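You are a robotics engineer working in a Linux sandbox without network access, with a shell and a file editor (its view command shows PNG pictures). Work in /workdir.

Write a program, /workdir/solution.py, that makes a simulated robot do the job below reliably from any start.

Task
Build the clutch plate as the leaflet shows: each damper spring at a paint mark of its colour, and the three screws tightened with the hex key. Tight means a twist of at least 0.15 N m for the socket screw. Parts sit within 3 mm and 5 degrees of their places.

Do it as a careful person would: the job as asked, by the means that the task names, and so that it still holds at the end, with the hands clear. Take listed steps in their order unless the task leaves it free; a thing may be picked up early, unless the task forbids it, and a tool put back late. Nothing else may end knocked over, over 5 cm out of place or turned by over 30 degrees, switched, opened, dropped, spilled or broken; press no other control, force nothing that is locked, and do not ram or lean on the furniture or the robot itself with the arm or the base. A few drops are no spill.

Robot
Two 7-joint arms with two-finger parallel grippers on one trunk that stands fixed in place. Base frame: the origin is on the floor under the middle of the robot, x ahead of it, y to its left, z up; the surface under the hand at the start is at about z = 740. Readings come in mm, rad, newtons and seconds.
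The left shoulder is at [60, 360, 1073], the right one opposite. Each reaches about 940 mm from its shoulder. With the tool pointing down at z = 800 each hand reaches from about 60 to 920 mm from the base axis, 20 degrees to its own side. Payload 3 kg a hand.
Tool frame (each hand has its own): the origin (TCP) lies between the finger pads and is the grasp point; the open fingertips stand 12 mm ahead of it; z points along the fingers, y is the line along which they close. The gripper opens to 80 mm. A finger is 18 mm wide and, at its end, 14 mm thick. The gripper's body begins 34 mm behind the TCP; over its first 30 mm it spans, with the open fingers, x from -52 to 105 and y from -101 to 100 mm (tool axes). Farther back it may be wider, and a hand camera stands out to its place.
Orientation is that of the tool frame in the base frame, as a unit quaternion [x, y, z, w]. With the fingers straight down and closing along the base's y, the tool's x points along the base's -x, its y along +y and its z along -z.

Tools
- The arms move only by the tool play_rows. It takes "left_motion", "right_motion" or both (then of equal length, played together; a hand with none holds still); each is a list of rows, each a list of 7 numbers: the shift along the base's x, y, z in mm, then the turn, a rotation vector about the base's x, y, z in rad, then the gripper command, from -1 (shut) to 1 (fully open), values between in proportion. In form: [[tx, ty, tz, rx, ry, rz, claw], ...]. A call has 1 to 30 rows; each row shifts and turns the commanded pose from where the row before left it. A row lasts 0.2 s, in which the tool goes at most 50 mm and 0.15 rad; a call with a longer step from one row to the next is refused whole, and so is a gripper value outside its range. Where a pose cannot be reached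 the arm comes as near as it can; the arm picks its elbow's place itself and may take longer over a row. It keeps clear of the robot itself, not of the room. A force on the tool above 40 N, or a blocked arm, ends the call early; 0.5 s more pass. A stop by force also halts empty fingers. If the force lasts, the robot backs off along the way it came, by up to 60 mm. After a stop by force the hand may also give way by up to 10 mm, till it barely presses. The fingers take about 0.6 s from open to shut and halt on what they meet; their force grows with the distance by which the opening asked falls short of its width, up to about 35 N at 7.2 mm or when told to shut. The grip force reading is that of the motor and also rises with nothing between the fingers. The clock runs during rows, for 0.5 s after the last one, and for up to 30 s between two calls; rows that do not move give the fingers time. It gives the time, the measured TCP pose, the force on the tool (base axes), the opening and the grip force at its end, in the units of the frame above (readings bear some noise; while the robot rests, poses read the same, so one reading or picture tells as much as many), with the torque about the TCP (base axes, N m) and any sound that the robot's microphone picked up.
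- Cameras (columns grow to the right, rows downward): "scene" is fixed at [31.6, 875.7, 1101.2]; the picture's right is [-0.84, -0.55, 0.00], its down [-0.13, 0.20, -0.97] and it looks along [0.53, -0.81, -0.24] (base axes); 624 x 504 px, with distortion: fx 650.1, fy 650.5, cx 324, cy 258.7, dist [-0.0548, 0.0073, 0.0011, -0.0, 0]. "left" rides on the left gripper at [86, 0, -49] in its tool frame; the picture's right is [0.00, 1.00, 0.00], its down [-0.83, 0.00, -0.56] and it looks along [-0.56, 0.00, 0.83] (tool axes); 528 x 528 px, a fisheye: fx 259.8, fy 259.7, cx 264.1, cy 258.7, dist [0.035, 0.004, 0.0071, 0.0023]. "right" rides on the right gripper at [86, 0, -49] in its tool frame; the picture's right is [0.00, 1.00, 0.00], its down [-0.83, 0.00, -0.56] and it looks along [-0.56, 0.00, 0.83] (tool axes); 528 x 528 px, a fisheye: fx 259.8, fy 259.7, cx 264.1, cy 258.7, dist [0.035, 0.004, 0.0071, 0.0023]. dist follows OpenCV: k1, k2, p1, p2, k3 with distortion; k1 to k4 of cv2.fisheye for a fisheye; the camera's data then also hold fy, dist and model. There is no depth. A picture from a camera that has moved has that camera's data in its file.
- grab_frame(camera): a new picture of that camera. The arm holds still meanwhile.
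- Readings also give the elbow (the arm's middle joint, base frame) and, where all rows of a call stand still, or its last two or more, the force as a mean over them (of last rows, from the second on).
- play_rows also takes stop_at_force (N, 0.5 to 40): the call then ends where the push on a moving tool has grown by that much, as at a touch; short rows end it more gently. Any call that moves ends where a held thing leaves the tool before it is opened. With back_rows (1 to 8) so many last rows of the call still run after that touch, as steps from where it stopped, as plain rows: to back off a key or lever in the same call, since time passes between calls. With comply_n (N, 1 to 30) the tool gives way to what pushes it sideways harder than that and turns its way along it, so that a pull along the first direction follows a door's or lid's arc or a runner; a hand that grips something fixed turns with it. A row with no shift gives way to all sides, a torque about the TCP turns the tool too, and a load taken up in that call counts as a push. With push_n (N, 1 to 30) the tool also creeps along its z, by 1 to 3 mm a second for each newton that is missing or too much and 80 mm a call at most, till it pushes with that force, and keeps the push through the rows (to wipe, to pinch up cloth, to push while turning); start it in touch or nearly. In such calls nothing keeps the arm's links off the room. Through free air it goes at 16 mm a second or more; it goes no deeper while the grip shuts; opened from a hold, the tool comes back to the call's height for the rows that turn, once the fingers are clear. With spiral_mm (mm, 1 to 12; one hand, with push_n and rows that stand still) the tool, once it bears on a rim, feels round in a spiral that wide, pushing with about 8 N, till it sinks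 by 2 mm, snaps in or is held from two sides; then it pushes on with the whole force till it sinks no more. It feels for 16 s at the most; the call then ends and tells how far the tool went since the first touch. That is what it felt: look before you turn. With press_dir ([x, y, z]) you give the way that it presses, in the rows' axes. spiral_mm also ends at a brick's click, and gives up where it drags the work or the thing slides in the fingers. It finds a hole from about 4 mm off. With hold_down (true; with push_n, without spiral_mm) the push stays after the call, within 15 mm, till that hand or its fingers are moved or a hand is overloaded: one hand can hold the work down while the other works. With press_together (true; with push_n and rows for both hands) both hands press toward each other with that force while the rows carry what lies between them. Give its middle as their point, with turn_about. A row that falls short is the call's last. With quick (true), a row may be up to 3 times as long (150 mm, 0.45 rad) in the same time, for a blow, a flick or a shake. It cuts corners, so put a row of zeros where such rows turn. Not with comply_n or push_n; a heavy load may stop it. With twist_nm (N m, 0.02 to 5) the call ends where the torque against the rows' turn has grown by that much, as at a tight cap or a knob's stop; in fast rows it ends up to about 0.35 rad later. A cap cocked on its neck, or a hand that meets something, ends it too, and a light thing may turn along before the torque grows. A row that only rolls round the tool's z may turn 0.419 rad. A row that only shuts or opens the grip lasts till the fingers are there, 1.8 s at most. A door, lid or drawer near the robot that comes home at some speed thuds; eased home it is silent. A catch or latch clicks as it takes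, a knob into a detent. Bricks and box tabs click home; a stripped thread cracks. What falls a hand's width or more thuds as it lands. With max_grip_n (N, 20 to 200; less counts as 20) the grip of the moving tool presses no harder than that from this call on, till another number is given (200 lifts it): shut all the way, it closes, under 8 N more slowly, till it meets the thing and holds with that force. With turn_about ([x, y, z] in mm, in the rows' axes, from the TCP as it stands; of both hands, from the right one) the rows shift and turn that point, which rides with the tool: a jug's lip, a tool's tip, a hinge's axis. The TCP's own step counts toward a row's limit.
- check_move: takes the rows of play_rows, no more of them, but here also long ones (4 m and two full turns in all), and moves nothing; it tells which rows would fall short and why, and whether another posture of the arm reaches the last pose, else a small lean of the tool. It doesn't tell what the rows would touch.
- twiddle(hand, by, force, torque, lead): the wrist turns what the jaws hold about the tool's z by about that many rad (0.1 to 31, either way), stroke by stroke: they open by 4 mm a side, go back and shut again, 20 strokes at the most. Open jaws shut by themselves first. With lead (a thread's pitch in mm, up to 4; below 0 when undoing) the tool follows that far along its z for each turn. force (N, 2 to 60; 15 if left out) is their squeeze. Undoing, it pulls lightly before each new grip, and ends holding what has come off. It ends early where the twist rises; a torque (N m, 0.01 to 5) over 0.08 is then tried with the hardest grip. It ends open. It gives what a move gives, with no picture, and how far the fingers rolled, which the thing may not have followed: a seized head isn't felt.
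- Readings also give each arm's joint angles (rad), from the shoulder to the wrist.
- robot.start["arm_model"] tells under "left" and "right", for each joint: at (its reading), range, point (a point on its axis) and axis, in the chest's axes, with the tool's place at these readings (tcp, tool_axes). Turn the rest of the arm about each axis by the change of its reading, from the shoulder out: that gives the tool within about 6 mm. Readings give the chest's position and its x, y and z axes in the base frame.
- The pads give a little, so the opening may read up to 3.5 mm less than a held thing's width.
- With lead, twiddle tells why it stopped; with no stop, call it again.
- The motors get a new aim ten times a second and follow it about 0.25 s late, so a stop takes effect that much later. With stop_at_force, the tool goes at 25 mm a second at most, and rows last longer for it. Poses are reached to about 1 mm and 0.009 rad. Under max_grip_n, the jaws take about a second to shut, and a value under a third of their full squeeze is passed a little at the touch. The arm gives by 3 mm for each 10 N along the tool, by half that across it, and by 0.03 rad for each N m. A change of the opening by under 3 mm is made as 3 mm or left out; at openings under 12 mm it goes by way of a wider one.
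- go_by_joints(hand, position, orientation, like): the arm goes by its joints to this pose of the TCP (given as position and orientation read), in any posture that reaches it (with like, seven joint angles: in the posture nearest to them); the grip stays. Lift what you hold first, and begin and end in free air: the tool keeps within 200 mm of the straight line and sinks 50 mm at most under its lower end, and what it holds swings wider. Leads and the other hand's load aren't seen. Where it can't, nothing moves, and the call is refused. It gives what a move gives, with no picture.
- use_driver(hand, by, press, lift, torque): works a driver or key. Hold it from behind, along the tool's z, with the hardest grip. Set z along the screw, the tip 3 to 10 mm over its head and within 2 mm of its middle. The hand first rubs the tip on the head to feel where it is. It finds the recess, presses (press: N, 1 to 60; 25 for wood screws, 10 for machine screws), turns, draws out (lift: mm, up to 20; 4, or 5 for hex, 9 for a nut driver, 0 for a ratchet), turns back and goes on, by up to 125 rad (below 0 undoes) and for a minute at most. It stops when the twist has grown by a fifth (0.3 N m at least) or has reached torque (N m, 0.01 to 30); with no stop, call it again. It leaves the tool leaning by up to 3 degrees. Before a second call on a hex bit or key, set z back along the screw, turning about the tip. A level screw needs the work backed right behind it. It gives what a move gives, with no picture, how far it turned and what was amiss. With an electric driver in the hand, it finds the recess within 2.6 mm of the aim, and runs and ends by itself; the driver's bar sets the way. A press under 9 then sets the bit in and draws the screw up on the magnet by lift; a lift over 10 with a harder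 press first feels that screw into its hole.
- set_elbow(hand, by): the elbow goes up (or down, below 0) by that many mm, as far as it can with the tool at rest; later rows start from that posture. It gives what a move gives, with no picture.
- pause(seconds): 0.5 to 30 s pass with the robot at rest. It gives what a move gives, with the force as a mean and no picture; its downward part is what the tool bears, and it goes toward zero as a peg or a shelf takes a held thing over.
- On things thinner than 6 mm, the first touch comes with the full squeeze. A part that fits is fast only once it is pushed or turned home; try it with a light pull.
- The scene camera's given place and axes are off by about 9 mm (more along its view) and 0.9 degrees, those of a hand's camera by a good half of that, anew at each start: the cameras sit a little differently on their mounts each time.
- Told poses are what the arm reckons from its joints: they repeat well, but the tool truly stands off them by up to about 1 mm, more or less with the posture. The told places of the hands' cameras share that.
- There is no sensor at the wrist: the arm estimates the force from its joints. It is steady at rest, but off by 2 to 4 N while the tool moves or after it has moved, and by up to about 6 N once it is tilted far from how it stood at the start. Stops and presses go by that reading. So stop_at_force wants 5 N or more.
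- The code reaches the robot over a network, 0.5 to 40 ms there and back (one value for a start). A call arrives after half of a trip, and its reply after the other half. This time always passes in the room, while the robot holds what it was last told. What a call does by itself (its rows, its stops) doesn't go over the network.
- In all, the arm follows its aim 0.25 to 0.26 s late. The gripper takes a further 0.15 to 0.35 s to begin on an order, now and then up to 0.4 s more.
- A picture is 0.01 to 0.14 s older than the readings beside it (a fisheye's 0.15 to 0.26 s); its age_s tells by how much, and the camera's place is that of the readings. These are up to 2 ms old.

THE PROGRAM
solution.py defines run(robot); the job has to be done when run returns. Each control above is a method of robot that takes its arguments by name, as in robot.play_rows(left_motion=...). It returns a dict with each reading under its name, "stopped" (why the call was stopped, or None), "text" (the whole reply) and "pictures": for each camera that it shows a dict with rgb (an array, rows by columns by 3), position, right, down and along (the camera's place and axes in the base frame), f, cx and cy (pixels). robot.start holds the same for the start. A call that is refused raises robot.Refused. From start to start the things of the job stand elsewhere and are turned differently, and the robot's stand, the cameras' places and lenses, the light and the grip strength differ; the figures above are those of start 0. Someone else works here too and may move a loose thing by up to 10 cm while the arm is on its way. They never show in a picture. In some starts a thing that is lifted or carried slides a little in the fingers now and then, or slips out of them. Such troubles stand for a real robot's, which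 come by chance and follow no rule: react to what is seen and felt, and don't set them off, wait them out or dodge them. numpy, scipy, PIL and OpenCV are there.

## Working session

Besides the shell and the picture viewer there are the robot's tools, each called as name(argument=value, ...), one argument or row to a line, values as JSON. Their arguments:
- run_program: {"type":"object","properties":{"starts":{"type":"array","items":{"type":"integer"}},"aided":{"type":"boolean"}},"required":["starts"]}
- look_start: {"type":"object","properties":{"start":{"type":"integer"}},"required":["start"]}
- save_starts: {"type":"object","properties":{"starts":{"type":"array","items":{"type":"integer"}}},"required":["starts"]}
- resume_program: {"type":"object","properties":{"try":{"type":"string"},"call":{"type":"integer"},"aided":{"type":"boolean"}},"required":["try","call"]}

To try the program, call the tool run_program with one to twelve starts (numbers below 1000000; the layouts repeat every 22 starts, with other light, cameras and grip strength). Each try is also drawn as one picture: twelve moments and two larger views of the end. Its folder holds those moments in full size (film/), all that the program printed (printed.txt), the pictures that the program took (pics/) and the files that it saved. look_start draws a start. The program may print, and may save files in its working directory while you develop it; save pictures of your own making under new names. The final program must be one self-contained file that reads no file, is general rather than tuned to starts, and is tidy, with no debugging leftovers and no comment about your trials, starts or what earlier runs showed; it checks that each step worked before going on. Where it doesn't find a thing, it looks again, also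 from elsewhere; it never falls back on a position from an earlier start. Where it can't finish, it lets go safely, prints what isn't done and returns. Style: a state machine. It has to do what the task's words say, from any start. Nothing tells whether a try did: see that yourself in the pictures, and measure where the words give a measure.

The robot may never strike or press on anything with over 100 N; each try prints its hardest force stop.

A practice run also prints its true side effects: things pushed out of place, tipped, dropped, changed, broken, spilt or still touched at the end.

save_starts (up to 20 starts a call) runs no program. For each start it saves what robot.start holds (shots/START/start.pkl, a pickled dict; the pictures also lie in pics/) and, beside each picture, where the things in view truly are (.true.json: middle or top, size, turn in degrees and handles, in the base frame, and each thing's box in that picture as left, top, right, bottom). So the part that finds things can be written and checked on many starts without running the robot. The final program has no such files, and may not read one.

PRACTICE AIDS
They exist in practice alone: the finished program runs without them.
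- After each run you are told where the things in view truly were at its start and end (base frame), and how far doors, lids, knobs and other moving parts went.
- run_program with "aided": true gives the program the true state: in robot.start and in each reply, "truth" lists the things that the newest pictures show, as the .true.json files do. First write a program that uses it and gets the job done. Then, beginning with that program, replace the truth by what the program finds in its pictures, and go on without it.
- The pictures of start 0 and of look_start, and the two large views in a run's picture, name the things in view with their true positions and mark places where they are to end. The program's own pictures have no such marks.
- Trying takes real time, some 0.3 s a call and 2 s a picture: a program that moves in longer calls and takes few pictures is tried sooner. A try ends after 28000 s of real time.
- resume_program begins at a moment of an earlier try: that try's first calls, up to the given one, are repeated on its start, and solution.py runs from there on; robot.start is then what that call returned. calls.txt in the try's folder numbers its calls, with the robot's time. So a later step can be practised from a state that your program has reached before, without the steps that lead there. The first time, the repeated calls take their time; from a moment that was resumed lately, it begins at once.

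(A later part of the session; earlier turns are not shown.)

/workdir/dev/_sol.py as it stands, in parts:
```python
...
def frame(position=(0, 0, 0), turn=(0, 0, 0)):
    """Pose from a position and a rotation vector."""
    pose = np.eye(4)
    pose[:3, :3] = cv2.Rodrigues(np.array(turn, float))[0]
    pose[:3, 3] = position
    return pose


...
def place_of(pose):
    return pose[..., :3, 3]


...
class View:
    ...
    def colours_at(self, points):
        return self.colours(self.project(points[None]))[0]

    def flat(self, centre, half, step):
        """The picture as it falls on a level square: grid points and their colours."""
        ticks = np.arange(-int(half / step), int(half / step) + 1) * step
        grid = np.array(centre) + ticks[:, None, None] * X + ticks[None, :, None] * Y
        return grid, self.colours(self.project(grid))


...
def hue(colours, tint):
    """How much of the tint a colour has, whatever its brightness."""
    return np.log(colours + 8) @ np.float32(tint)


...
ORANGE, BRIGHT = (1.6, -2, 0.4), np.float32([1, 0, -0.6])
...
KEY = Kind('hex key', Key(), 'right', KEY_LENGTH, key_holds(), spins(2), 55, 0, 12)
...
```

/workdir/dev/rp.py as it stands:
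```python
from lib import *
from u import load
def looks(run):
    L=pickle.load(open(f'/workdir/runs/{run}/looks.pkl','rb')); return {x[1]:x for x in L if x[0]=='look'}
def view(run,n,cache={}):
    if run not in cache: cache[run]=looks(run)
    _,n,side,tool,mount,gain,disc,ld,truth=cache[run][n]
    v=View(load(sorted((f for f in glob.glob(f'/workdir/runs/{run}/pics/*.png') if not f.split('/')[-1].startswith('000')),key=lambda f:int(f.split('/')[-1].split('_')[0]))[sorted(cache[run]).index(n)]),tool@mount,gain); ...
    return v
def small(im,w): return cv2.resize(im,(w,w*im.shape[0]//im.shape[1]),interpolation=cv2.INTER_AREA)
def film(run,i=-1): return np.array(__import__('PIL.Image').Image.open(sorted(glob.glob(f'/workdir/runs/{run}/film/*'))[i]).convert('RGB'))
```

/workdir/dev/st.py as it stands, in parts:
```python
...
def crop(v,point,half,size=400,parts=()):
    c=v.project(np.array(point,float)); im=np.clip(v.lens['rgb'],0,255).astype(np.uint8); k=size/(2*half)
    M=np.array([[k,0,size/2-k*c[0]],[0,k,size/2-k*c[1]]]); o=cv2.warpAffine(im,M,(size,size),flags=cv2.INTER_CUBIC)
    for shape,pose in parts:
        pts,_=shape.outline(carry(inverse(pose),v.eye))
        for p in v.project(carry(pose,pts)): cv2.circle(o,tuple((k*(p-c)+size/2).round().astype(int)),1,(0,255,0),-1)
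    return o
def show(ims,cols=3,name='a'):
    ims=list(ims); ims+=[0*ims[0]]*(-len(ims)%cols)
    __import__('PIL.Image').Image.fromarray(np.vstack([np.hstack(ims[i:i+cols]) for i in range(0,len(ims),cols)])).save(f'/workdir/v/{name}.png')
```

```bash
cd /workdir && sed -n 291,560p src/h_job.py; cat dev/z_debug.py; cat dev/mk.sh; cat dev/hook_key.txt
```

```text
        if arm.feel(shifted(grasp.pose, -hold.plunge * Z), 9, 5) > 2.5 + hold.plunge:
            raise Trouble(f'the fingers met something on their way to the {kind.name}')
        arm.grip(0)
        if abs(arm.width - hold.width) > hold.give:
            arm.grip(hold.opening)
            raise Trouble(f'the jaws did not close rightly on the {kind.name}')
        arm.failures.pop()
        held = inverse(arm.pose) @ grasp.pose @ inverse(hold.pose)
        held[1, 3] = inverse(hold.pose)[1, 3]
        if isinstance(kind.shape, Rod):
            held[:3, :3] = hold.pose[:3, :3].T
        arm.load = Part(kind, held, hold)
        self.room.loose = [part for part in self.room.loose if apart(part.pose, pose) > 9]

    def check_load(self, view):
        """See that the part is still in the jaws. Follow a screw or the key if it has turned or slid there."""
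        arm, (kind, held, hold) = self.arm, self.arm.load
        if abs(arm.width - hold.width) > hold.give:
            raise Trouble(f'the {kind.name} is no longer rightly in the jaws')
        pose = arm.pose @ held
        if kind is KEY:
            pose = measure_key(view, pose)
        elif kind is SCREW and hold.give < 3:
            slide, swing = np.r_[2 * pose[2, :3], 0, 0, 0], (0, 0, 0.6, 0, 10, 0)
            seen, share = fit([view], SCREW.shape, pose, [slide, swing], (10, 6, 3, 2))
            if share > 0.55 and (turn_between(seen, pose) > 0.12 or abs(seen[2, 3] - pose[2, 3]) > 1.5):
                pose = seen
        arm.load = arm.load._replace(pose=inverse(arm.pose) @ pose)

    # ---- putting a part in

    def place(self):
        arm, load = self.arm, self.arm.load
        kind, release = load.kind, self.release(load)
        if release is NO_CHOICE:
            raise Trouble(f'the {kind.name} cannot be put in as it is held')
        if release.part is None:
            self.set_down(release.pose)
            return self.find
        self.step = release.part
        arm.travel(shifted(release.pose, kind.entry * Z))
        view = arm.look()
        self.check_load(view)
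        pose = shifted(release.pose @ load.pose @ inverse(arm.load.pose), self.drift(view))
        height = kind.entry
        for offset in SEARCH:
            arm.glide(shifted(pose, offset + height * Z))
            left = arm.feel(shifted(pose, offset - 0.5 * Z))
            if left < kind.leeway:
                break
            height = left + 3
            arm.lift(4)
        else:
            raise Trouble(f'the {kind.name} does not go in')
        self.let_go(6)
        return self.run_down if kind is SCREW else self.check

    def drift(self, view):
        """How far the disc lies from its known place, as the arm sees it in its present posture."""
        disc, share = fit([view], MARKS, self.arm.disc, [1, 1, 0, 0, 0, 0], (3, 2))
        return (place_of(disc) - place_of(self.arm.disc)) * (share > 0.25)

    def let_go(self, play):
        arm = self.arm
        arm.grip(arm.width + play)
        arm.load = None
        arm.lift(30)

    def set_down(self, pose):
        """Put the load down on a free place."""
        arm, load = self.arm, self.arm.load
        self.setbacks += 0.5
        arm.travel(shifted(pose, 12 * Z))
        self.check_load(arm.look())
        arm.feel(shifted(pose, -7 * Z), 6, 2)
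        self.room.loose.insert(0, Part(load.kind, arm.pose @ load.pose))
        self.let_go(12)

    def pat(self, top, opening):
        """Press lightly with the fingertips on what stands at a point. Returns how much higher than that it is."""
        arm = self.arm
        poses = hand_pose(top + 24 * Z, bearing(-arm.goal[:3, 0])) @ spins(12)
        pose = arm.choose([Choice(turn_between(poses, arm.goal), poses)], hand_points(opening), self.room.maps()).pose
        if pose is None:
            raise Missed(f'the {arm.side} hand cannot reach the seat')
        arm.grip(opening)
        arm.travel(pose)
        excess = arm.feel(shifted(pose, -18 * Z), 10) - 6
        arm.lift(25)
        return excess

    def check(self):
        """Feel that the part lies flat on its seat, and see that it is there and rightly turned."""
        arm, (kind, seat, _) = self.arm, self.step
        seat = arm.disc @ seat
        excess = self.pat(place_of(seat) + kind.pat[1] * Z, kind.pat[0]) if kind.pat else 0
        view = arm.look_at(place_of(seat), 130, bearing(-arm.goal[:3, 0]))
        pose, share = fit([view], STEEL_ON_STEEL.get(kind.name, kind.shape), seat, [1, 1, 1, 0, 0, 2])
        if abs(excess) > 1.7 or share < 0.3 or apart(pose, seat) > 2.8 or turn_between(pose, seat) > 0.08:
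            self.room.loose.append(Part(kind, shifted(seat, max(excess, 0) * Z)))
            raise Trouble(f'the {kind.name} does not sit rightly')
        return self.tick_off(seat)

    def tick_off(self, pose):
        self.room.built.append(Part(self.step.kind, pose))
        self.todo = [step for step in self.todo if step is not self.step]
        return self.next_step

    # ---- the screws

    def run_down(self):
        """Start the screw with the fingers and run it down till it stands a little short of the cover."""
        angles = {side: self.finger_stroke(arm, self.step.pose)[1] for side, arm in self.arms.items()}
        arm = self.use(self.arm.side if angles[self.arm.side] > 2.5 else max(angles, key=angles.get))
        screw = self.gauge_screw(arm.disc @ self.step.pose)
        turns = (screw[2, 3] + 10 - SEATED_HEAD - LEFT_FOR_KEY) / LEAD
        if turns < 0.7:
            self.untightened.append(inverse(arm.disc) @ screw)
            return self.tick_off(screw)
        self.setbacks += 1
        start, stroke = self.finger_stroke(arm, inverse(arm.disc) @ screw)
        if stroke < 1 or self.setbacks >= PATIENCE:
            raise Trouble('the screw cannot be run down')
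        count = int(np.ceil(2 * np.pi * turns / stroke))
        angle = 2 * np.pi * turns / count
        arm.travel(shifted(start, 20 * Z))
        arm.feel(start, 9, 5)
        for index in range(count):
            if index:
                arm.turn(-angle, place_of(screw), step=0.4)
            arm.grip(0)
            turned_well = abs(arm.width - 12.2) < 2 and arm.turn(angle, place_of(screw), LEAD, 0.4)
            arm.grip(20)
            if not turned_well:
                raise Trouble('the screw does not turn in the fingers')
        arm.lift(20)
        return self.run_down

    def finger_stroke(self, arm, screw):
        return arm.stroke(hand_pose(place_of(arm.disc @ screw) + 15 * Z), self.room.heights(4))

    def gauge_screw(self, screw):
        """Feel how high a screw stands in its post, and see just where."""
        arm = self.arm
        self.lost_at = place_of(screw)
        excess = self.pat(place_of(screw) + 6 * Z, 0) - 4
        arm.grip(20)
        pose, share = fit([arm.look()], SCREW_HEAD, shifted(screw, excess * Z), SIDEWAYS, (3, 2))
        if share < 0.45 or apart(pose, screw) > 2.5 or not -9 < excess < 2:
            raise Trouble('the screw does not stand in its post')
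        self.lost_at = None
        return pose

    def aim_key(self):
        """Gauge the key's tip on the cover, where it also shows clearly, and set it on the next screw."""
        arm, screw = self.arm, self.arm.disc @ self.untightened[0]
        if self.setbacks >= PATIENCE:
            raise Trouble('the screw does not get tight')
        start, self.stroke = arm.stroke(key_on(screw, arm.load), self.room.heights(4))
        yaw, eye = bearing((start @ arm.load.pose)[:3, 0]), start @ arm.mount
        beside = min((spun(screw, angle, place_of(arm.disc)) for angle in (-0.28, 0.28)), key=lambda pose: apart(pose, eye))
        beside[2, 3] = COVER_LEVEL - 10
        touch = key_on(beside, arm.load, yaw)
        arm.travel(shifted(touch, 22 * Z))
        arm.glide(shifted(touch, 9 * Z))
        held = arm.load.pose @ frame((10 - arm.feel(shifted(touch, -10 * Z), 5, 2)) * Z)
        held[2, 3] = np.clip(held[2, 3], -2, 10)
        arm.load = arm.load._replace(pose=held)
        arm.glide(shifted(key_on(beside, arm.load, yaw), 4 * Z))
        view = arm.look()
        self.check_load(view)
        screw = fit([view], SCREW_HEAD, screw, SIDEWAYS, (4, 3, 2))[0]
        self.socket = shifted(screw, SEARCH[self.misses // 2 % 7])
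        pose = key_on(self.socket, arm.load, yaw)
        arm.follow([raised(arm.goal, pose[2, 3] + 4), *[shifted(pose, 4 * Z)] * 2])
        arm.feel(shifted(pose, -6 * Z), 5, 1.5)
        return self.drive

    def drive(self):
        """One stroke of the key. Lightly pressed, it drops into the hexagon as it begins to turn."""
        arm = self.arm
        tight = self.wind(min(self.stroke, 1.3), push_n=3, press_dir=[0, 0, -1])
        inside = 2.8 < key_on(self.socket, arm.load)[2, 3] - arm.pose[2, 3] < 7
        if inside and not tight:
            tight = self.wind(self.stroke - 1.3)
            level = max(self.socket[2, 3] - LEAD * (self.stroke - 0.4) / (2 * np.pi), SEATED_HEAD - 10)
            self.untightened[0][2, 3] = level - DISC_LEVEL
        arm.turn(-0.12, place_of(self.socket))
        arm.lift(14, 5)
        self.misses = 0 if inside else self.misses + 1
        self.setbacks += 0.3 if inside else 0.5
        if tight:
            self.untightened.pop(0)
            self.setbacks = 0
        return self.aim_key if self.untightened else self.place

    def wind(self, angle, **options):
        """Turn the key in the screw. Tells whether the screw has come tight."""
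        arm, axis = self.arm, place_of(self.socket)
        while angle > 0.1:
            start = arm.pose
            if arm.turn(angle, axis, LEAD, 0.1, twist_nm=TWIST, **options):
                break
            if self.is_tight():
                return True
            angle -= rotation_of(start @ inverse(arm.pose))[2] % (2 * np.pi)
        return False

    def is_tight(self):
        """Turn a little farther: a tight screw makes the handle pry the jaws apart."""
        arm = self.arm
        width = arm.width
        for _ in range(5):
            arm.turn(0.05, place_of(self.socket))
        if arm.width - width < 0.6:
            return False
        arm.turn(-0.25, place_of(self.socket))
        return True

    # ---- trouble and the end

    def recover(self):
        """Free the hand, put down what it may still hold, and take up the step again."""
        arm = self.arm
        if any(other.disc is None for other in self.arms.values()):
            return self.calibrate if self.room else self.give_up
        arm.wait(1)
        if arm.load and arm.width < 3:
            self.lost_at = np.r_[place_of(arm.pose)[:2], BOARD_LEVEL]
            arm.load = None
        arm.slide(shifted(arm.goal, 30 * Z), 10)
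        if arm.load and arm.load.kind is KEY:
            return self.aim_key if self.untightened else self.place
        if arm.load:
            arm.load = arm.load._replace(hold=arm.load.hold._replace(width=arm.width))
            pose = self.put_down(arm.load, beds(arm.load.kind)).pose
            if pose is None:
                return self.give_up
            self.set_down(pose)
        return self.find

    def give_up(self):
        print('Not done:', ', '.join(step.kind.name for step in self.todo))

    def finish(self):
        self.arm.park()


def run(robot):
    job = Job(robot)
    state = job.find_disc
    while state:
        try:
            state = state()
        except (Trouble, robot.Refused):
            job.setbacks += 1
            state = job.recover if job.setbacks < PATIENCE else job.give_up


# ======== dev only
import pickle, time, traceback, os
np.set_printoptions(precision=1, suppress=True, linewidth=250)
_D = dict(t=0.0, calls=0, looks=[], log=None, job=None, truth=None, n=0)
def _log(*a):
    if _D['log'] is None: _D['log'] = open('log.txt', 'a')
    print(f"{_D['calls']:4d} {_D['t']:6.1f}", *a, file=_D['log'], flush=True)
def _name(shape):
    for k, v in globals().items():
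        if v is shape and k.isupper(): return k
        if isinstance(v, Kind) and v.shape is shape: return v.name
    return 'shape'
class _Robot:
    def __init__(s, r): s.r = r; s.start = r.start; s.Refused = r.Refused
    def __getattr__(s, n):
        f = getattr(s.r, n)
        def g(**k):
            _D['calls'] += 1
            try: r = f(**k)
            except s.Refused as e: _log('REFUSED', n, e); raise
            _D['t'] = r.get('clock', _D['t']); _D['reply'] = r if 'clock' in r else _D.get('reply')
            if 'truth' in r and n == 'grab_frame': _D['truth'] = r['truth']
            extra = [l for l in r['text'].split('\n') if not l.startswith(('left_', 'right_', 'chest', 'clock', 'stopped', 'left joints', 'right joints', 'stops so far')) and n != 'grab_frame']
            if r.get('stopped') or extra: _log('   !', n, str(r.get('stopped'))[:90], str(extra)[:300])
            return r
        return g
_fit = fit
def fit(views, shape, pose, play, *a, **k):
    p, q = _fit(views, shape, pose, play, *a, **k); d = inverse(pose) @ p
    if a and a[0] == (6, 3): return p, q
    _log('   fit', _name(shape), [getattr(v, 'n', -1) for v in views], f'q={q:.2f}', place_of(p), 'd', place_of(p) - place_of(pose), 'deg', np.degrees(rotation_of(d)))
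    _D['looks'].append(('fit', _name(shape), [getattr(v, 'n', -1) for v in views], pose, p, q))
    return p, q
_spot = spot
def spot(view, shape, *a, **k):
    r = _spot(view, shape, *a, **k); _log('   spot', _name(shape), [(round(float(s), 2), place_of(p)[:2].round().tolist()) for s, p in r[:6]]); return r
_dark = dark_spots
def dark_spots(view, *a):
    r = _dark(view, *a); _log('   dark', [(round(float(s), 2), place_of(p)[:2].round().tolist()) for s, p in r[:7]]); return r
_mi = Missed.__init__
def _missed(s, *a): _mi(s, *a); _log('  MISSED', *a)
Missed.__init__ = _missed
def _wrap(cls, name, after):
    f = getattr(cls, name)
    def g(self, *a, **k):
        r = f(self, *a, **k); after(self, r, *a, **k); return r
    setattr(cls, name, g)
def _looked(arm, v):
    v.n = _D['calls']; _D['looks'].append(('look', v.n, arm.side, arm.pose, arm.mount, arm.gain, arm.disc, arm.load and (arm.load.kind.name, arm.load.pose), _D['truth']))
    tr = ''
    if arm.load and _D['truth']:
        T = [t for t in _D['truth'] if t['name'].split()[-1] == arm.load.kind.name.split()[-1]]
        if T:
            t = min(T, key=lambda t: length(t['centre'] - place_of(arm.pose))); tr = f"truth-load {t['centre'] - place_of(arm.pose @ arm.load.pose)} y{t['yaw']} t{t['tilt']}"
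    _log('  look', arm.side, place_of(arm.pose), 'w', arm.width, tr)
_wrap(Arm, 'look', _looked)
_wrap(Arm, 'travel', lambda a, r, p, *x, **k: _log('  travel', a.side, place_of(p), 'yaw', round(np.degrees(bearing(-p[:3, 0]))), 'tilt', round(np.degrees(np.arccos(-p[2, 2] * 0.999999))), a.joints))
_wrap(Arm, 'feel', lambda a, r, p, *x, **k: _log('  feel', place_of(p), 'off', place_of(a.pose) - place_of(p), 'F', _D['reply'][a.side + '_ft_force'], 'w', a.width))
_wrap(Arm, 'grip', lambda a, r, w: _log('  grip', a.side, round(w, 1), '->', a.width))
_wrap(Arm, 'turn', lambda a, r, ang, *x, **k: _log('  turn', round(ang, 2), 'off', place_of(a.pose) - place_of(a.goal), 'z', a.pose[2, 3], 'F', _D['reply'][a.side + '_ft_force'], 'M', _D['reply'][a.side + '_moment'], 'w', a.width, 'q7', round(a.joints[6], 2), r))
_wrap(Job, 'pat', lambda j, r, *a: _log('  pat', round(r, 1)))
_wrap(Job, 'wind', lambda j, r, *a, **k: _log('  wind', r, 'depth %.1f' % (key_on(j.socket, j.arm.load)[2, 3] - j.arm.pose[2, 3]), 'stroke %.1f' % j.stroke))
_wrap(Job, 'is_tight', lambda j, r, *a: _log('  is_tight', r))
def _screws():
    return [(t['centre'], t['yaw'], t['tilt']) for t in (_D['truth'] or []) if t['name'] in ('socket screw', 'long hex key') and t['centre'][2] > 785]
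_wrap(Job, 'check_load', lambda j, r, v: j.arm.load.kind is KEY and _log('  key', 'tip in tool', carry(j.arm.load.pose, -KEY_LENGTH * Z), _screws()))
_wrap(Job, 'take_aim', lambda j, r, p: _log('  aim', p.kind.name, place_of(p.pose), 'axis', np.degrees([bearing(p.pose[:3, 0]), np.arcsin(p.pose[2, 0] * .99999)]), 'cost %.1f' % r.cost, 'hold', ([h is r.hold for h in p.kind.holds] + [True]).index(True), round(r.hold.cost, 1), 'slant', round(np.degrees(slant_of(r.pose))), 'truth', [(t['centre'], t['tilt']) for t in (_D['truth'] or []) if t['name'].split()[-1] == p.kind.name.split()[-1] and length(t['centre'] - place_of(p.pose)) < 25]))
def _dump():
    j = _D['job']
    pickle.dump(_D['looks'], open('looks.pkl', 'wb'))
def _state(j):
    P = lambda L: [(p.kind.name, p.pose, p.hold and tuple(p.hold)) for p in L]
    return dict(room=j.room and (j.room.disc, P(j.room.built), P(j.room.loose)), todo=P(j.todo), step=[s is j.step for s in j.todo], parked=set(j.parked), side=j.arm and j.arm.side,
                arms={s: (a.mount, a.gain, a.disc, a.opening, a.goal, a.load and P([a.load])) for s, a in j.arms.items()},
                extra={k: __import__("copy").copy(v) for k, v in vars(j).items() if k not in ('robot', 'room', 'todo', 'parked', 'arm', 'arms', 'target', 'views', 'step') and not callable(v)})
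def _restore(j, d):
    K = {v.name: v for v in globals().values() if isinstance(v, Kind)}; P = lambda L: [Part(K[n], p, w and Hold(*w)) for n, p, w in L]
    j.room = Room(d['room'][0]); j.room.built, j.room.loose = P(d['room'][1]), P(d['room'][2]); j.todo = P(d['todo']); j.parked = d['parked']; j.arm = j.arms[d['side']]
    vars(j).update(d['extra']); j.step = next((s for s, f in zip(j.todo, d['step']) if f), None)
    for s, a in j.arms.items():
        a.mount, a.gain, a.disc, a.opening, a.goal, l = d['arms'][s]; a.load = l and P(l)[0]; a.room = j.room
def run(robot):
    t0 = time.time(); states = {}; trouble_count = []
    robot = _Robot(robot)
    if RESUME:
        d = pickle.load(open(f'/workdir/runs/{RESUME[0]}/states.pkl', 'rb')); now = robot.start; robot.start = d['start']
        job = Job(robot); _restore(job, d[RESUME[1]]); state = getattr(job, d[RESUME[1]]['state']); _D['calls'] = RESUME[1]
        for a in job.arms.values(): a.note(now if 'clock' in now else d[RESUME[1]]['reply'])
    else:
        job = Job(robot); state = job.find_disc
    states['start'] = {k: v for k, v in robot.start.items()}
    _D['job'] = job
    try:
        while state:
            state = HOOK(job, state)
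            if not state: break
            _log('STATE', state.__name__, job.todo[0].kind.name if job.todo else '', len(job.todo))
            states[_D['calls']] = dict(_state(job), state=state.__name__, reply={k: v for k, v in (_D.get('reply') or {}).items() if k != 'pictures'})
            try: state = state()
            except (Trouble, robot.Refused) as trouble:
                _log('TROUBLE', trouble); trouble_count.append(f"{_D['calls']}:{str(trouble)[:50]}"); job.setbacks += 1; state = job.recover if job.setbacks < PATIENCE else job.give_up
            _dump(); pickle.dump(states, open('states.pkl', 'wb'))
    except Exception:
        _log(traceback.format_exc()); print('CRASH', traceback.format_exc()[-300:])
    _dump(); print(f"t={_D['t']:.0f} real={time.time() - t0:.0f}", trouble_count[:6])
RESUME = None
def HOOK(job, state): return state
#!/bin/bash
# mk.sh [extra python]
cd /workdir; cat src/[a-z]_*.py dev/z_debug.py > solution.py; echo "$1" >> solution.py; python3 -c "import solution"
def HOOK(job, state):
    if state.__name__ == 'next_step' and len(job.todo) == 15:
        k = int(round(job.room.disc[0, 3] / 50)) % 3
        job.todo = [job.todo[10], job.todo[11 + k], job.todo[14]]
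    if state.__name__ == 'find' and job.todo[0].kind is SCREW and not job.setbacks:
        job.room.loose = [Part(SCREW, p) for p in job.room.holes()[:3]]
    return state
PATIENCE = 6
```

```bash
cd /workdir && ls runs | tail -8; ls runs/020_* | head -40; cat dev/kv.py; cat dev/lv.py; cat dev/ed.py; cat dev/st.py
```

```text
018_start74
019_start74
020_start66
020_start67
020_start68
020_start72
020_start79
020_start80
runs/020_start66:
calls.txt
film
film.png
log.txt
looks.pkl
pics
printed.txt
solution.py
states.pkl

runs/020_start67:
calls.txt
film
film.png
log.txt
looks.pkl
pics
printed.txt
solution.py
states.pkl

runs/020_start68:
calls.txt
film
film.png
log.txt
looks.pkl
pics
printed.txt
solution.py
states.pkl

runs/020_start72:
calls.txt
film
film.png
log.txt
looks.pkl
pics
import sys,re,glob
run=glob.glob(f'/workdir/runs/{sys.argv[1]}*')[0]; out=[]; cur=''
for l in open(run+'/log.txt'):
    b=l[12:].strip()
    if b.startswith('STATE aim_key'): out.append(cur); cur=l[:12].split()[0]+' '+l[:12].split()[1]
    elif b.startswith('STATE') and cur and 'drive' not in b: out.append(cur); cur=''
    if not cur: continue
    if b.startswith('key tip'):
        m=re.findall(r'\], (-?[\d.]+), (\d+)\)',b); cur+=' tip'+re.sub(' +',' ',b[b.index('['):b.index(']')+1])+''.join(f' {float(a):.0f}/{t}' for a,t in m)
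    if b.startswith('fit KEY'): cur+=' '+re.search(r'q=[\d.]+',b).group(0)
    if b.startswith('feel'): cur+=' f'+re.search(r'off \[.*?(-?[\d.]+) *\]',b).group(1)
    if b.startswith('turn 0.05'): cur+=' (%s %s)'%(re.search(r'M \[.*, (.*?)\]',b).group(1),re.search(r' w ([\d.]+)',b).group(1))
    if 'torque grew' in b: cur+=' STOP'
    if b.startswith(('wind','TROUBLE')): cur+=' '+b.replace('stroke ','s').replace('depth ','d').replace('wind ','').replace('False','F').replace('True','TIGHT')
print('\n'.join(x for x in out+[cur] if x))
import sys,re
run,a,b=sys.argv[1],int(sys.argv[2]),int(sys.argv[3]); skip=sys.argv[4].split(',') if len(sys.argv)>4 else []
import glob
run=glob.glob(f'/workdir/runs/{run}*')[0] if '_' in run else None
L=[l for l in open(run+'/log.txt').read().split('\n') if re.match(r' *\d+ +[\d.]+ ',l) and a<=int(l[:5])<=b]
out=[]
for i,l in enumerate(L):
    if any(s in l for s in skip) or re.search(r'(spot .*|dark) \[\]',l) or 'force on the tool changed' in l: continue
    m=re.search(r'fit (.*?) (\[.*?\])',l)
    if m and i+1<len(L) and m.group(0) in L[i+1]: continue
    n=l[:5].strip(); l=re.sub(r' +',' ',l[12:]).strip().replace('[ ','[').replace(' ]',']').replace('. ',' ').replace('.]',']').replace('-0 ','0 ').replace('-0]','0]')
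    l=re.sub(r'(travel .* tilt \d+) \[.*',r'\1',l).replace('; the commanded pose is now the','').replace(' []','')
    if l.startswith('look') and 'truth' not in l: continue
    out.append(n+' '+l[:170])
print('\n'.join(out))
def sub(path, old, new):
    path='/workdir/src/'+path
    s=open(path).read(); assert s.count(old)==1,(path,old[:50],s.count(old)); open(path,'w').write(s.replace(old,new))
def between(path, a, b, new):
    path='/workdir/src/'+path
    s=open(path).read(); assert s.count(a)==1,(path,a,s.count(a)); i=s.index(a); j=s.index(b,i+1) if b else len(s); open(path,'w').write(s[:i]+new+s[j:])
from rp import *
def job_at(run,call):
    d=pickle.load(open(f'/workdir/runs/{run}/states.pkl','rb'))
    class R: start=d['start']; Refused=KeyError
    j=Job(R); s=d[max(k for k in d if k!='start' and k<=call)]
    K={v.name:v for v in list(globals().values()) if isinstance(v,Kind)}; P=lambda L:[Part(K[n],p,w and Hold(*w)) for n,p,w in L]
    j.room=Room(s['room'][0]); j.room.built,j.room.loose=P(s['room'][1]),P(s['room'][2]); j.todo=P(s['todo']); j.parked=s['parked']; j.arm=j.arms[s['side']]
    vars(j).update(s['extra'])
    for k,a in j.arms.items():
        a.mount,a.gain,a.disc,a.opening,a.goal,l=s['arms'][k]; a.load=l and P(l)[0]; a.room=j.room; a.note(s['reply'])
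    return j
def crop(v,point,half,size=400,parts=()):
    c=v.project(np.array(point,float)); im=np.clip(v.lens['rgb'],0,255).astype(np.uint8); k=size/(2*half)
    M=np.array([[k,0,size/2-k*c[0]],[0,k,size/2-k*c[1]]]); o=cv2.warpAffine(im,M,(size,size),flags=cv2.INTER_CUBIC)
    for shape,pose in parts:
        pts,_=shape.outline(carry(inverse(pose),v.eye))
        for p in v.project(carry(pose,pts)): cv2.circle(o,tuple((k*(p-c)+size/2).round().astype(int)),1,(0,255,0),-1)
    return o
def show(ims,cols=3,name='a'):
    ims=list(ims); ims+=[0*ims[0]]*(-len(ims)%cols)
    __import__('PIL.Image').Image.fromarray(np.vstack([np.hstack(ims[i:i+cols]) for i in range(0,len(ims),cols)])).save(f'/workdir/v/{name}.png')
```

```bash
cd /workdir && for s in 66 67 72 79 80; do echo "== $s"; python3 dev/kv.py 020_start$s | cut -c1-330; done; python3 dev/lv.py 020_start79 0 400 "fit,spot,dark,grip,feel,turn,look" | grep -n -i -B3 -A3 "force\|REFUSED" | head -80
```

```text
== 66
156 196.3 f10.4 q=0.76 tip[ -1.4 0.1 108.3] 129/0 -180/1 f5.9 F d4.9 s4.9 F d5.9 s4.9
172 227.8 f10. q=0.78 tip[ -2.5 0.7 108.3] -116/0 180/0 f6.1 F d0.1 s4.9
186 250.5 f9.9 q=0.85 tip[ -2.8 0.8 108.2] -176/0 -180/1 f5.1 F d5.0 s4.9 STOP (0.26 14.8) (0.36 14.8) (0.38 14.8) (0.44 14.8) (0.46 14.8) STOP (0.7 15.9) (0.66 16.1) (0.68 16.6) (0.56 17.2) (0.56 17.7) TIGHT d4.0 s4.9
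== 67
152 213.0 f10.4 q=0.85 tip[ -1.9 38.1 101.1] -147/0 150/1 f5.3 F d1.1 s4.4
166 235.8 f9.9 q=0.75 tip[ -2.5 36.2 101.6] -148/0 160/1 f4.4 F d4.3 s4.5 F d3.7 s4.5
181 260.4 f9.8 q=0.88 tip[ -2.6 35.3 101.7] -2/0 160/1 f4.7 F d2.0 s4.5
196 285.4 f9.9 q=0.86 tip[ -3.3 34.7 101.8] -55/0 161/0 f0.6 STOP (0.55 14.8) (0.52 14.8) (0.67 14.8) (0.81 14.8) (0.64 14.8) STOP (0.96 16.5) (1.04 16.8) (1.01 17.4) (0.86 18.0) (0.96 18.6) TIGHT d6.3 s4.5
== 72
157 210.3 f10.6 q=0.93 tip[ -1.5 -0. 108.3] 24/0 160/1 f5.4 F d4.8 s4.7 F d6.3 s4.7
174 243.1 f9.6 q=0.95 tip[ -3.1 -0.2 107.9] 168/0 160/0 f5.5 F d5.4 s4.7 STOP (0.39 15.0) (0.33 15.2) (0.44 15.5) (0.46 15.8) (0.57 16.0) TIGHT d5.9 s4.7
== 79
197 267.8 f10.4 q=0.68 q=0.69 tip[ -1.1 39.9 100.5] -110/0 150/0 f4.3 F d2.9 s4.4 F d2.8 s4.4
213 299.5 f9.7 q=0.87 tip[ -1.3 38.7 100.7] 58/0 150/1 f4.5 F d3.4 s4.4 STOP (0.33 15.2) (0.43 15.2) (0.39 15.2) (0.51 15.5) (0.64 15.8) TIGHT d4.7 s4.4
== 80
149 197.3 f10. q=0.85 tip[ -1.3 -0. 108.3] -107/0 170/0 f1.5 F d4.8 s4.7 F d5.5 s4.7
165 228.9 f10.1 q=0.92 tip[ -1.3 0.2 108.4] -2/0 170/0 f5. F d5.1 s4.7 STOP (-0.01 14.8) (0.34 14.8) (0.41 14.8) (0.36 14.8) (0.47 14.8) STOP (0.41 14.8) (0.44 15.0) (0.75 15.2) (0.74 15.2) (0.67 15.6) TIGHT d4.6 s4.7
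85-232 is_tight True
86-232 wind True depth 4.7 stroke 4.4
87-234 STATE place hex key 1
88:237 REFUSED go_by_joints it found no way there; nothing moved
89-238 travel right [303.3 -429.7 915.1] yaw -90 tilt 21
90-240 key tip in tool [-1.3 37.8 101] [([482.0, -19.0, 793.0], -113.0, 0), ([303.0, -430.0, 866.0], -90.0, 1)]
91-244 STATE check hex key 1
92:246 ! go_by_joints stopped (right hand): the force on the tool passed its limit at 45 N (the readings are fro
93-246 TROUBLE the right arm was stopped on its way
94-246 STATE recover hex key 1
95-248 STATE find hex key 1
96:249 ! go_by_joints stopped (right hand): the force on the tool passed its limit at 40 N (the readings are fro
97-249 TROUBLE the right arm was stopped on its way
98-249 STATE recover hex key 1
99-251 STATE find hex key 1
100:252 ! go_by_joints stopped (right hand): the force on the tool passed its limit at 40 N (the readings are fro
101-252 TROUBLE the right arm was stopped on its way
102-252 STATE recover hex key 1
103-254 STATE find hex key 1
104:255 ! go_by_joints stopped (right hand): the force on the tool passed its limit at 40 N (the readings are fro
105-255 TROUBLE the right arm was stopped on its way
106-255 STATE recover hex key 1
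107-257 STATE find hex key 1
```

```bash
cd /workdir && grep -n "travel\|STATE\|REFUSED\|  ! " runs/020_start79/log.txt | sed -n 1,200p | cut -c1-220 | tail -42; grep -n "^23[0-9]\|^24[0-9]" runs/020_start79/calls.txt | cut -c1-250 | head -30
```

```text
253: 208  287.0    ! play_rows stopped in row 7 (right hand): the force on the tool changed by as much as was asked; the  []
255: 208  287.0 STATE drive hex key 1
261: 213  299.5 STATE aim_key hex key 1
262: 217  309.9   travel right [496.9 -30.5 924.9] yaw 150 tilt 22 [ 1.1  0.2 -0.4  2.4  0.7  0.3 -2.5]
263: 219  312.7    ! play_rows stopped in row 7 (right hand): the force on the tool changed by as much as was asked; the  []
269: 224  317.5    ! play_rows stopped in row 6 (right hand): the force on the tool changed by as much as was asked; the  []
271: 224  317.5 STATE drive hex key 1
274: 226  325.0    ! play_rows stopped in row 18 (right hand): the torque grew by the amount asked; the commanded pose is []
285: 234  331.5 STATE place hex key 1
286: 237  337.4 REFUSED go_by_joints it found no way there; nothing moved
287: 238  338.7   travel right [ 303.3 -429.7  915.1] yaw -90 tilt 21 [ 1.8  1.  -1.9  2.9  0.8  1.3  0.7]
294: 244  347.0 STATE check hex key 1
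295: 246  349.3    ! go_by_joints stopped (right hand): the force on the tool passed its limit at 45 N (the readings are fro []
297: 246  349.3 STATE recover hex key 1
298: 248  352.0 STATE find hex key 1
299: 249  353.7    ! go_by_joints stopped (right hand): the force on the tool passed its limit at 40 N (the readings are fro []
301: 249  353.7 STATE recover hex key 1
302: 251  356.4 STATE find hex key 1
303: 252  358.2    ! go_by_joints stopped (right hand): the force on the tool passed its limit at 40 N (the readings are fro []
305: 252  358.2 STATE recover hex key 1
306: 254  360.9 STATE find hex key 1
307: 255  362.6    ! go_by_joints stopped (right hand): the force on the tool passed its limit at 40 N (the readings are fro []
309: 255  362.6 STATE recover hex key 1
310: 257  365.3 STATE find hex key 1
311: 258  368.9   travel right [ 392.  -299.6 1001.8] yaw 60 tilt 0 [ 0.2 -0.6  0.   2.8  0.   0.9 -0.9]
314: 261  372.0   travel right [ 531.8 -422.  1001.8] yaw 0 tilt 0 [-0.1 -0.1 -0.   2.4 -0.   0.9 -0.1]
317: 264  374.9   travel right [ 351.9 -462.4  989.8] yaw 0 tilt 0 [-0.4 -0.7  0.   2.9  0.   0.9 -0.4]
320: 267  378.9   travel right [ 451.1  -82.2 1029.8] yaw 0 tilt 0 [ 0.7 -0.1 -0.1  2.4 -0.   0.9  0.6]
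323: 270  381.7   travel right [ 351.3 -182.4 1001.8] yaw 0 tilt 0 [ 0.6 -0.6 -0.   2.8 -0.   0.9  0.5]
326: 273  385.3   travel right [ 400. -360. 1370.] yaw 0 tilt 0 [ 0.  -0.5 -0.   1.8 -0.   1.9  0. ]
327: 274  387.6   travel left [405.2 121.6 999. ] yaw 0 tilt 0 [ 0.6 -0.3  0.   2.6  0.   0.8  0.6]
331: 276  388.7 STATE recover hex key 1
332: 278  391.5 STATE find hex key 1
333: 279  393.8   travel left [ 400.  470. 1250.] yaw 0 tilt 0 [-0.3 -0.6  0.   2.2  0.   1.6 -0.3]
334: 280  396.2   travel right [ 392.  -300.3 1001.8] yaw 60 tilt 0 [ 0.2 -0.6 -0.   2.8 -0.   0.9 -0.9]
337: 283  399.3   travel right [ 531.7 -422.9 1001.8] yaw 0 tilt 0 [-0.1 -0.1 -0.   2.4 -0.   0.9 -0.1]
340: 286  402.3   travel right [ 351.7 -463.   989.8] yaw 0 tilt 0 [-0.4 -0.7  0.   2.9  0.   0.9 -0.4]
343: 289  406.1   travel right [ 451.6  -82.9 1029.8] yaw 0 tilt 0 [ 0.7 -0.2 -0.1  2.4 -0.   0.9  0.6]
346: 292  408.9   travel right [ 351.6 -183.  1001.8] yaw 0 tilt 0 [ 0.5 -0.6 -0.   2.8  0.   0.9  0.5]
349: 295  412.6   travel right [ 400. -360. 1370.] yaw 0 tilt 0 [ 0.  -0.5 -0.   1.8  0.   1.9  0. ]
350: 296  414.9   travel left [406. 121. 999.] yaw 0 tilt 0 [ 0.6 -0.3  0.   2.6  0.   0.8  0.6]
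354: 298  415.9 STATE give_up hex key 1
230:230 328.0 s play_rows
231:231 328.7 s play_rows
232:232 329.6 s play_rows
233:233 330.4 s play_rows
234:234 331.5 s play_rows
235:235 332.7 s play_rows
236:236 337.4 s play_rows
237:237 338.7 s play_rows
238:238 339.8 s pause
239:239 339.8 s grab_frame
240:240 340.6 s play_rows
241:241 344.9 s play_rows
242:242 346.1 s play_rows
243:243 347.0 s play_rows
244:244 347.9 s play_rows
245:245 349.3 s go_by_joints
246:246 350.8 s pause
247:247 352.0 s play_rows
248:248 353.7 s go_by_joints
249:249 355.3 s pause
```

View /workdir/runs/020_start79/film.png

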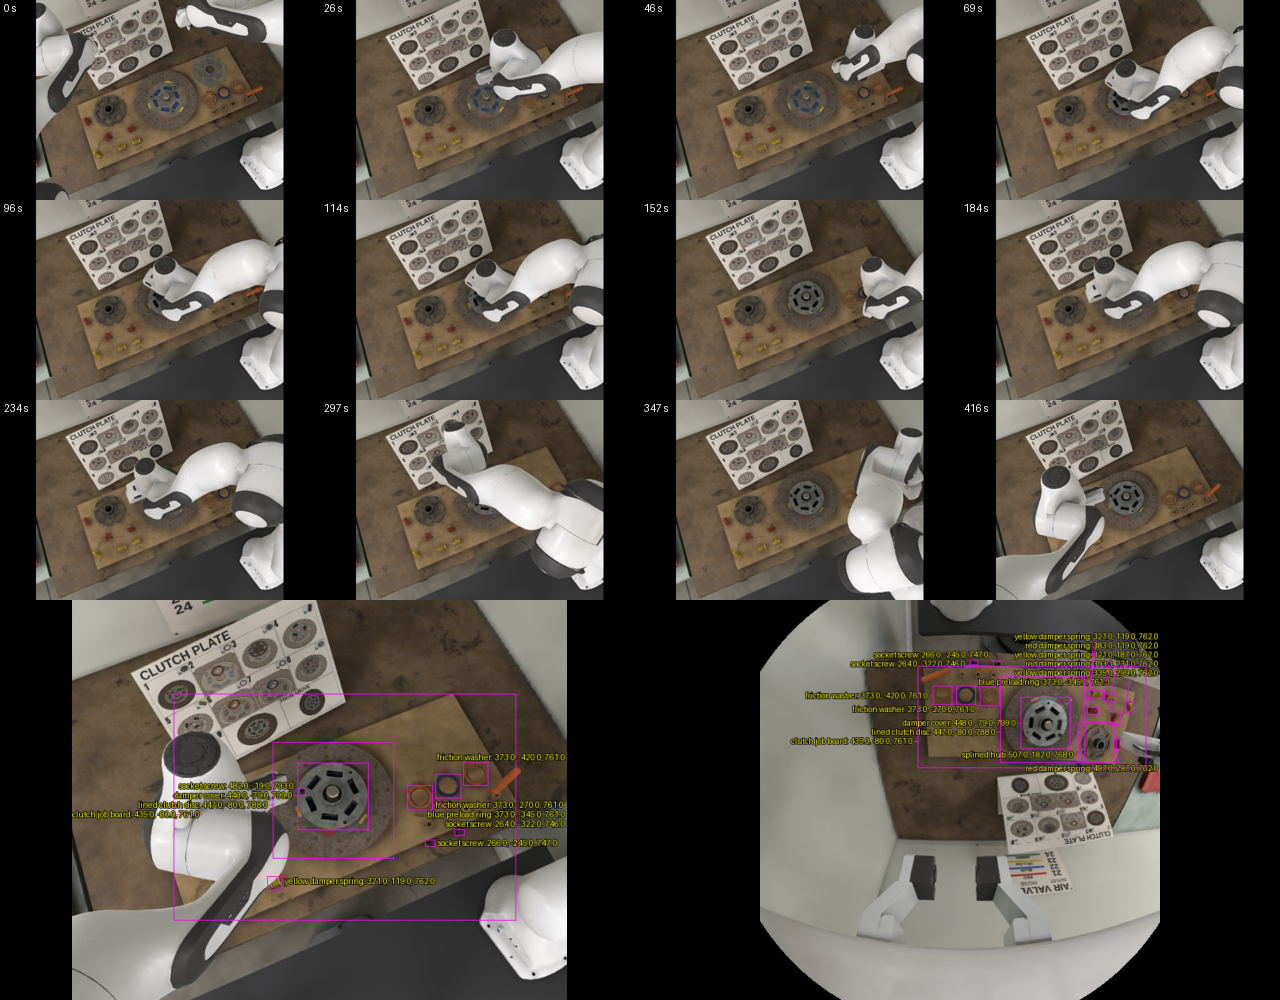

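```bash
cd /workdir && sed -n 326,334p runs/020_start79/log.txt | cut -c1-260; sed -n 349,356p runs/020_start79/log.txt | cut -c1-260; sed -n 283,297p runs/020_start79/log.txt | cut -c1-260; cat runs/020_start79/printed.txt
```

```text
 273  385.3   travel right [ 400. -360. 1370.] yaw 0 tilt 0 [ 0.  -0.5 -0.   1.8 -0.   1.9  0. ]
 274  387.6   travel left [405.2 121.6 999. ] yaw 0 tilt 0 [ 0.6 -0.3  0.   2.6  0.   0.8  0.6]
 276  388.7   look left [405.  121.6 998.7] w 79.9 
 276  388.7    spot hex key []
 276  388.7 TROUBLE no hex key is within reach
 276  388.7 STATE recover hex key 1
 278  391.5 STATE find hex key 1
 279  393.8   travel left [ 400.  470. 1250.] yaw 0 tilt 0 [-0.3 -0.6  0.   2.2  0.   1.6 -0.3]
 280  396.2   travel right [ 392.  -300.3 1001.8] yaw 60 tilt 0 [ 0.2 -0.6 -0.   2.8 -0.   0.9 -0.9]
 295  412.6   travel right [ 400. -360. 1370.] yaw 0 tilt 0 [ 0.  -0.5 -0.   1.8  0.   1.9  0. ]
 296  414.9   travel left [406. 121. 999.] yaw 0 tilt 0 [ 0.6 -0.3  0.   2.6  0.   0.8  0.6]
 298  415.9   look left [405.9 121.  998.7] w 79.9 
 298  415.9    spot hex key []
 298  415.9 TROUBLE no hex key is within reach
 298  415.9 STATE give_up hex key 1
 232  329.6   wind True depth 4.7 stroke 4.4
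 233  330.4   turn -0.12 off [-0.   0.1 -0.3] z 906.9 F [0.1, 1.4, 1.1] M [-0.05, 0.04, 0.0] w 14.9 q7 0.51 True
 234  331.5 STATE place hex key 1
 237  337.4 REFUSED go_by_joints it found no way there; nothing moved
 238  338.7   travel right [ 303.3 -429.7  915.1] yaw -90 tilt 21 [ 1.8  1.  -1.9  2.9  0.8  1.3  0.7]
 240  339.8   look right [ 303.4 -429.9  915.2] w 14.9 truth-load [ -0.5  -0.3 -49.4] y-90.0 t1
 240  339.8    fit KEY_SHAFT [240] q=0.81 [ 303.5 -429.7  915.4] d [0. 0. 0.] deg [0.  0.  0.5]
 240  339.8   key tip in tool [ -1.3  37.8 101. ] [([482.0, -19.0, 793.0], -113.0, 0), ([303.0, -430.0, 866.0], -90.0, 1)]
 240  339.8    fit MARKS [240] q=0.00 [446.7 -79.2 778.3] d [0. 0. 0.] deg [ 0.  0. -0.]
 242  344.9   feel [ 303.3 -429.7  859.6] off [-0.2 -0.2  0.8] F [0.1, 1.0, -0.3] w 14.9
 243  346.1   grip right 20.9 -> 21.1
 244  347.0 STATE check hex key 1
 246  349.3    ! go_by_joints stopped (right hand): the force on the tool passed its limit at 45 N (the readings are fro []
 246  349.3 TROUBLE the right arm was stopped on its way
 246  349.3 STATE recover hex key 1
Not done: hex key
t=416 real=1450 ['59:the cover does not sit rightly', '246:the right arm was stopped on its way', '249:the right arm was stopped on its way', '252:the right arm was stopped on its way', '255:the right arm was stopped on its way', '276:no hex key is within reach']
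```

```bash
cd /workdir && sed -n 310,326p runs/020_start79/log.txt | cut -c1-260; grep -n "^  5[0-9] " runs/020_start79/log.txt | cut -c1-240; grep -n "hex key" runs/020_start79/log.txt | head -12 | cut -c1-240
```

```text
 257  365.3 STATE find hex key 1
 258  368.9   travel right [ 392.  -299.6 1001.8] yaw 60 tilt 0 [ 0.2 -0.6  0.   2.8  0.   0.9 -0.9]
 260  370.0   look right [ 391.9 -299.7 1001.7] w 21.1 
 260  370.0    spot hex key []
 261  372.0   travel right [ 531.8 -422.  1001.8] yaw 0 tilt 0 [-0.1 -0.1 -0.   2.4 -0.   0.9 -0.1]
 263  373.0   look right [ 531.7 -421.8 1001.6] w 21.1 
 263  373.0    spot hex key []
 264  374.9   travel right [ 351.9 -462.4  989.8] yaw 0 tilt 0 [-0.4 -0.7  0.   2.9  0.   0.9 -0.4]
 266  376.0   look right [ 352.4 -461.8  989.9] w 21.1 
 266  376.0    spot hex key []
 267  378.9   travel right [ 451.1  -82.2 1029.8] yaw 0 tilt 0 [ 0.7 -0.1 -0.1  2.4 -0.   0.9  0.6]
 269  379.9   look right [ 451.1  -81.7 1029.6] w 21.1 
 269  379.9    spot hex key []
 270  381.7   travel right [ 351.3 -182.4 1001.8] yaw 0 tilt 0 [ 0.6 -0.6 -0.   2.8 -0.   0.9  0.5]
 272  382.8   look right [ 351.5 -182.3 1001.8] w 21.1 
 272  382.8    spot hex key []
 273  385.3   travel right [ 400. -360. 1370.] yaw 0 tilt 0 [ 0.  -0.5 -0.   1.8 -0.   1.9  0. ]
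70:  50   64.7   grip right 57.5 -> 57.4
71:  51   65.6 STATE check cover 3
72:  52   66.4   grip right 58 -> 57.4
73:  53   67.2   travel right [446.7 -79.2 818.8] yaw 120 tilt 0 [ 0.2  0.3  0.3  2.5 -0.3  0.4 -1.3]
74:  54   69.0    ! play_rows stopped in row 6 (right hand): the force on the tool changed by as much as was asked; the  []
75:  54   69.0   feel [446.7 -79.2 800.8] off [0.3 0.5 6.3] F [-0.2, 0.7, 1.9] w 57.4
76:  55   70.1   pat 0.3
77:  57   72.7   travel right [419.8 -27.2 874.3] yaw 120 tilt 0 [ 0.7  0.2  0.   2.4 -0.   0.5 -1.3]
78:  59   73.8   look right [420.  -26.8 874.3] w 57.4 
79:  59   73.8    fit shape [59] q=0.55 [444.9 -75.9 795.5] d [-1.8  3.3  0.7] deg [ 0.   0.  -0.2]
80:  59   73.8 TROUBLE the cover does not sit rightly
81:  59   73.8 STATE recover cover 3
219: 182  247.4 STATE next_step hex key 1
220: 182  247.4 STATE find hex key 1
223: 186  254.3    spot hex key [(0.63, [303.0, -429.0])]
224: 186  254.3    fit hex key [186] q=0.69 [ 302.8 -430.3  860.3] d [-0.6 -0.8  0. ] deg [ 0.   0.  -0.1]
225: 186  254.3   aim hex key [ 302.8 -430.3  860.3] axis [90.  0.] cost 6.4 hold 23 1.5 slant 22 truth []
226: 186  254.3 STATE pick hex key 1
230: 191  260.8    fit hex key [186, 191] q=0.68 [ 302.8 -429.3  860.1] d [ 0.   0.9 -0.2] deg [-0.   0.5 -0.2]
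231: 191  260.8    fit hex key [186, 191] q=0.68 [ 302.8 -429.3  860.1] d [-0. -0. -0.] deg [ 0.  -0.2 -0. ]
232: 191  260.8    fit hex key [186, 191] q=0.67 [ 302.8 -428.9  860.2] d [-0.   1.   0.5] deg [ 0.  -0.6  0.2]
233: 191  260.8    fit hex key [186, 191] q=0.72 [ 302.8 -429.2  860.2] d [-0.  -0.7 -0.1] deg [ 0.   0.4 -0.1]
234: 191  260.8    fit hex key [186, 191] q=0.69 [ 302.8 -429.3  860.1] d [-0.   1.1 -0.1] deg [ 0.  -1.7  0.1]
235: 191  260.8    fit hex key [186, 191] q=0.66 [ 302.8 -429.3  860.3] d [-0.  -0.1  0. ] deg [ 0.  0. -0.]
```

```bash
cd /workdir && grep -h "spot hex key" runs/0*/log.txt | cut -c13-120 | sort | uniq -c | sort -rn | head -40; cat dev/rp.py
```

```text
     19    spot hex key []
      3    spot hex key [(0.63, [303.0, -430.0])]
      3    spot hex key [(0.63, [299.0, -430.0])]
      1    spot hex key [(0.71, [403.0, -282.0])]
      1    spot hex key [(0.71, [354.0, -281.0])]
      1    spot hex key [(0.71, [353.0, -330.0])]
      1    spot hex key [(0.66, [533.0, -100.0])]
      1    spot hex key [(0.63, [602.0, -380.0])]
      1    spot hex key [(0.63, [601.0, -379.0])]
      1    spot hex key [(0.63, [554.0, -430.0])]
      1    spot hex key [(0.63, [552.0, -430.0])]
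      1    spot hex key [(0.63, [403.0, -380.0])]
      1    spot hex key [(0.63, [303.0, -429.0])]
      1    spot hex key [(0.62, [402.0, -379.0])]
      1    spot hex key [(0.62, [402.0, -330.0])]
      1    spot hex key [(0.62, [402.0, -281.0])]
      1    spot hex key [(0.62, [353.0, -329.0])]
      1    spot hex key [(0.62, [301.0, -430.0])]
      1    spot hex key [(0.61, [402.0, -280.0])]
      1    spot hex key [(0.61, [299.0, -430.0])]
      1    spot hex key [(0.58, [558.0, -120.0])]
      1    spot hex key [(0.56, [529.0, -74.0])]
from lib import *
from u import load
def looks(run):
    L=pickle.load(open(f'/workdir/runs/{run}/looks.pkl','rb')); return {x[1]:x for x in L if x[0]=='look'}
def view(run,n,cache={}):
    if run not in cache: cache[run]=looks(run)
    _,n,side,tool,mount,gain,disc,ld,truth=cache[run][n]
    v=View(load(sorted((f for f in glob.glob(f'/workdir/runs/{run}/pics/*.png') if not f.split('/')[-1].startswith('000')),key=lambda f:int(f.split('/')[-1].split('_')[0]))[sorted(cache[run]).index(n)]),tool@mount,gain); v.tool,v.disc,v.load,v.truth,v.side=tool,disc,ld,truth,side
    return v
def small(im,w): return cv2.resize(im,(w,w*im.shape[0]//im.shape[1]),interpolation=cv2.INTER_AREA)
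def film(run,i=-1): return np.array(__import__('PIL.Image').Image.open(sorted(glob.glob(f'/workdir/runs/{run}/film/*'))[i]).convert('RGB'))
```

```bash
cd /workdir/dev && cat > t50.py <<'E'
from st import *
run='020_start79'
ims=[]
for n in (186,260,263,266):
    v=view(run,n)
    P=frame((302.8,-429.5,860.3),np.pi/2*Z)
    ims.append(crop(v,place_of(P),70,400,[(KEY.shape,P)]))
    g,c=v.flat(place_of(P),60,0.3); t=hue(c,ORANGE)
    ims.append(cv2.resize(np.dstack([np.clip(t*200+60,0,255).astype(np.uint8)]*3),(400,400)))
    print(n,v.colours_at(np.array([place_of(P)+d*Y for d in (-20,0,20)])), hue(v.colours_at(np.array([place_of(P)+d*X for d in range(-16,17,2)])),ORANGE).round(2).tolist())
show(ims,4)
E
python3 t50.py
```

```text
186 [[137.59  70.74  40.  ]
 [141.01  74.32  40.13]
 [134.74  75.75  48.3 ]] [0.1899999976158142, 0.1599999964237213, 0.18000000715255737, 0.1599999964237213, 0.4399999976158142, 0.7699999809265137, 0.75, 0.7599999904632568, 0.7300000190734863, 0.7200000286102295, 0.699999988079071, 0.7599999904632568, 0.47999998927116394, 0.17000000178813934, 0.15000000596046448, 0.1599999964237213, 0.1599999964237213]
260 [[  0.     0.     0.  ]
 [  0.     0.     0.  ]
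 [142.47  77.44  45.01]] [0.0, 0.0, 0.0, 0.0, 0.0, 0.0, 0.0, 0.0, 0.0, 0.7300000190734863, 0.7400000095367432, 0.7400000095367432, 0.699999988079071, 0.7099999785423279, 0.7300000190734863, 0.5199999809265137, 0.11999999731779099]
263 [[0. 0. 0.]
 [0. 0. 0.]
 [0. 0. 0.]] [0.0, 0.0, 0.0, 0.0, 0.0, 0.0, 0.0, 0.0, 0.0, 0.0, 0.0, 0.0, 0.0, 0.0, 0.0, 0.0, 0.0]
266 [[ 82.4   70.99  52.87]
 [136.26  69.05  32.24]
 [146.39  80.26  50.31]] [0.14000000059604645, 0.1599999964237213, 0.12999999523162842, 0.14000000059604645, 0.1599999964237213, 0.11999999731779099, 0.14000000059604645, 0.6399999856948853, 0.7400000095367432, 0.75, 0.7300000190734863, 0.699999988079071, 0.7400000095367432, 0.7300000190734863, 0.7300000190734863, 0.6499999761581421, 0.5899999737739563]
```

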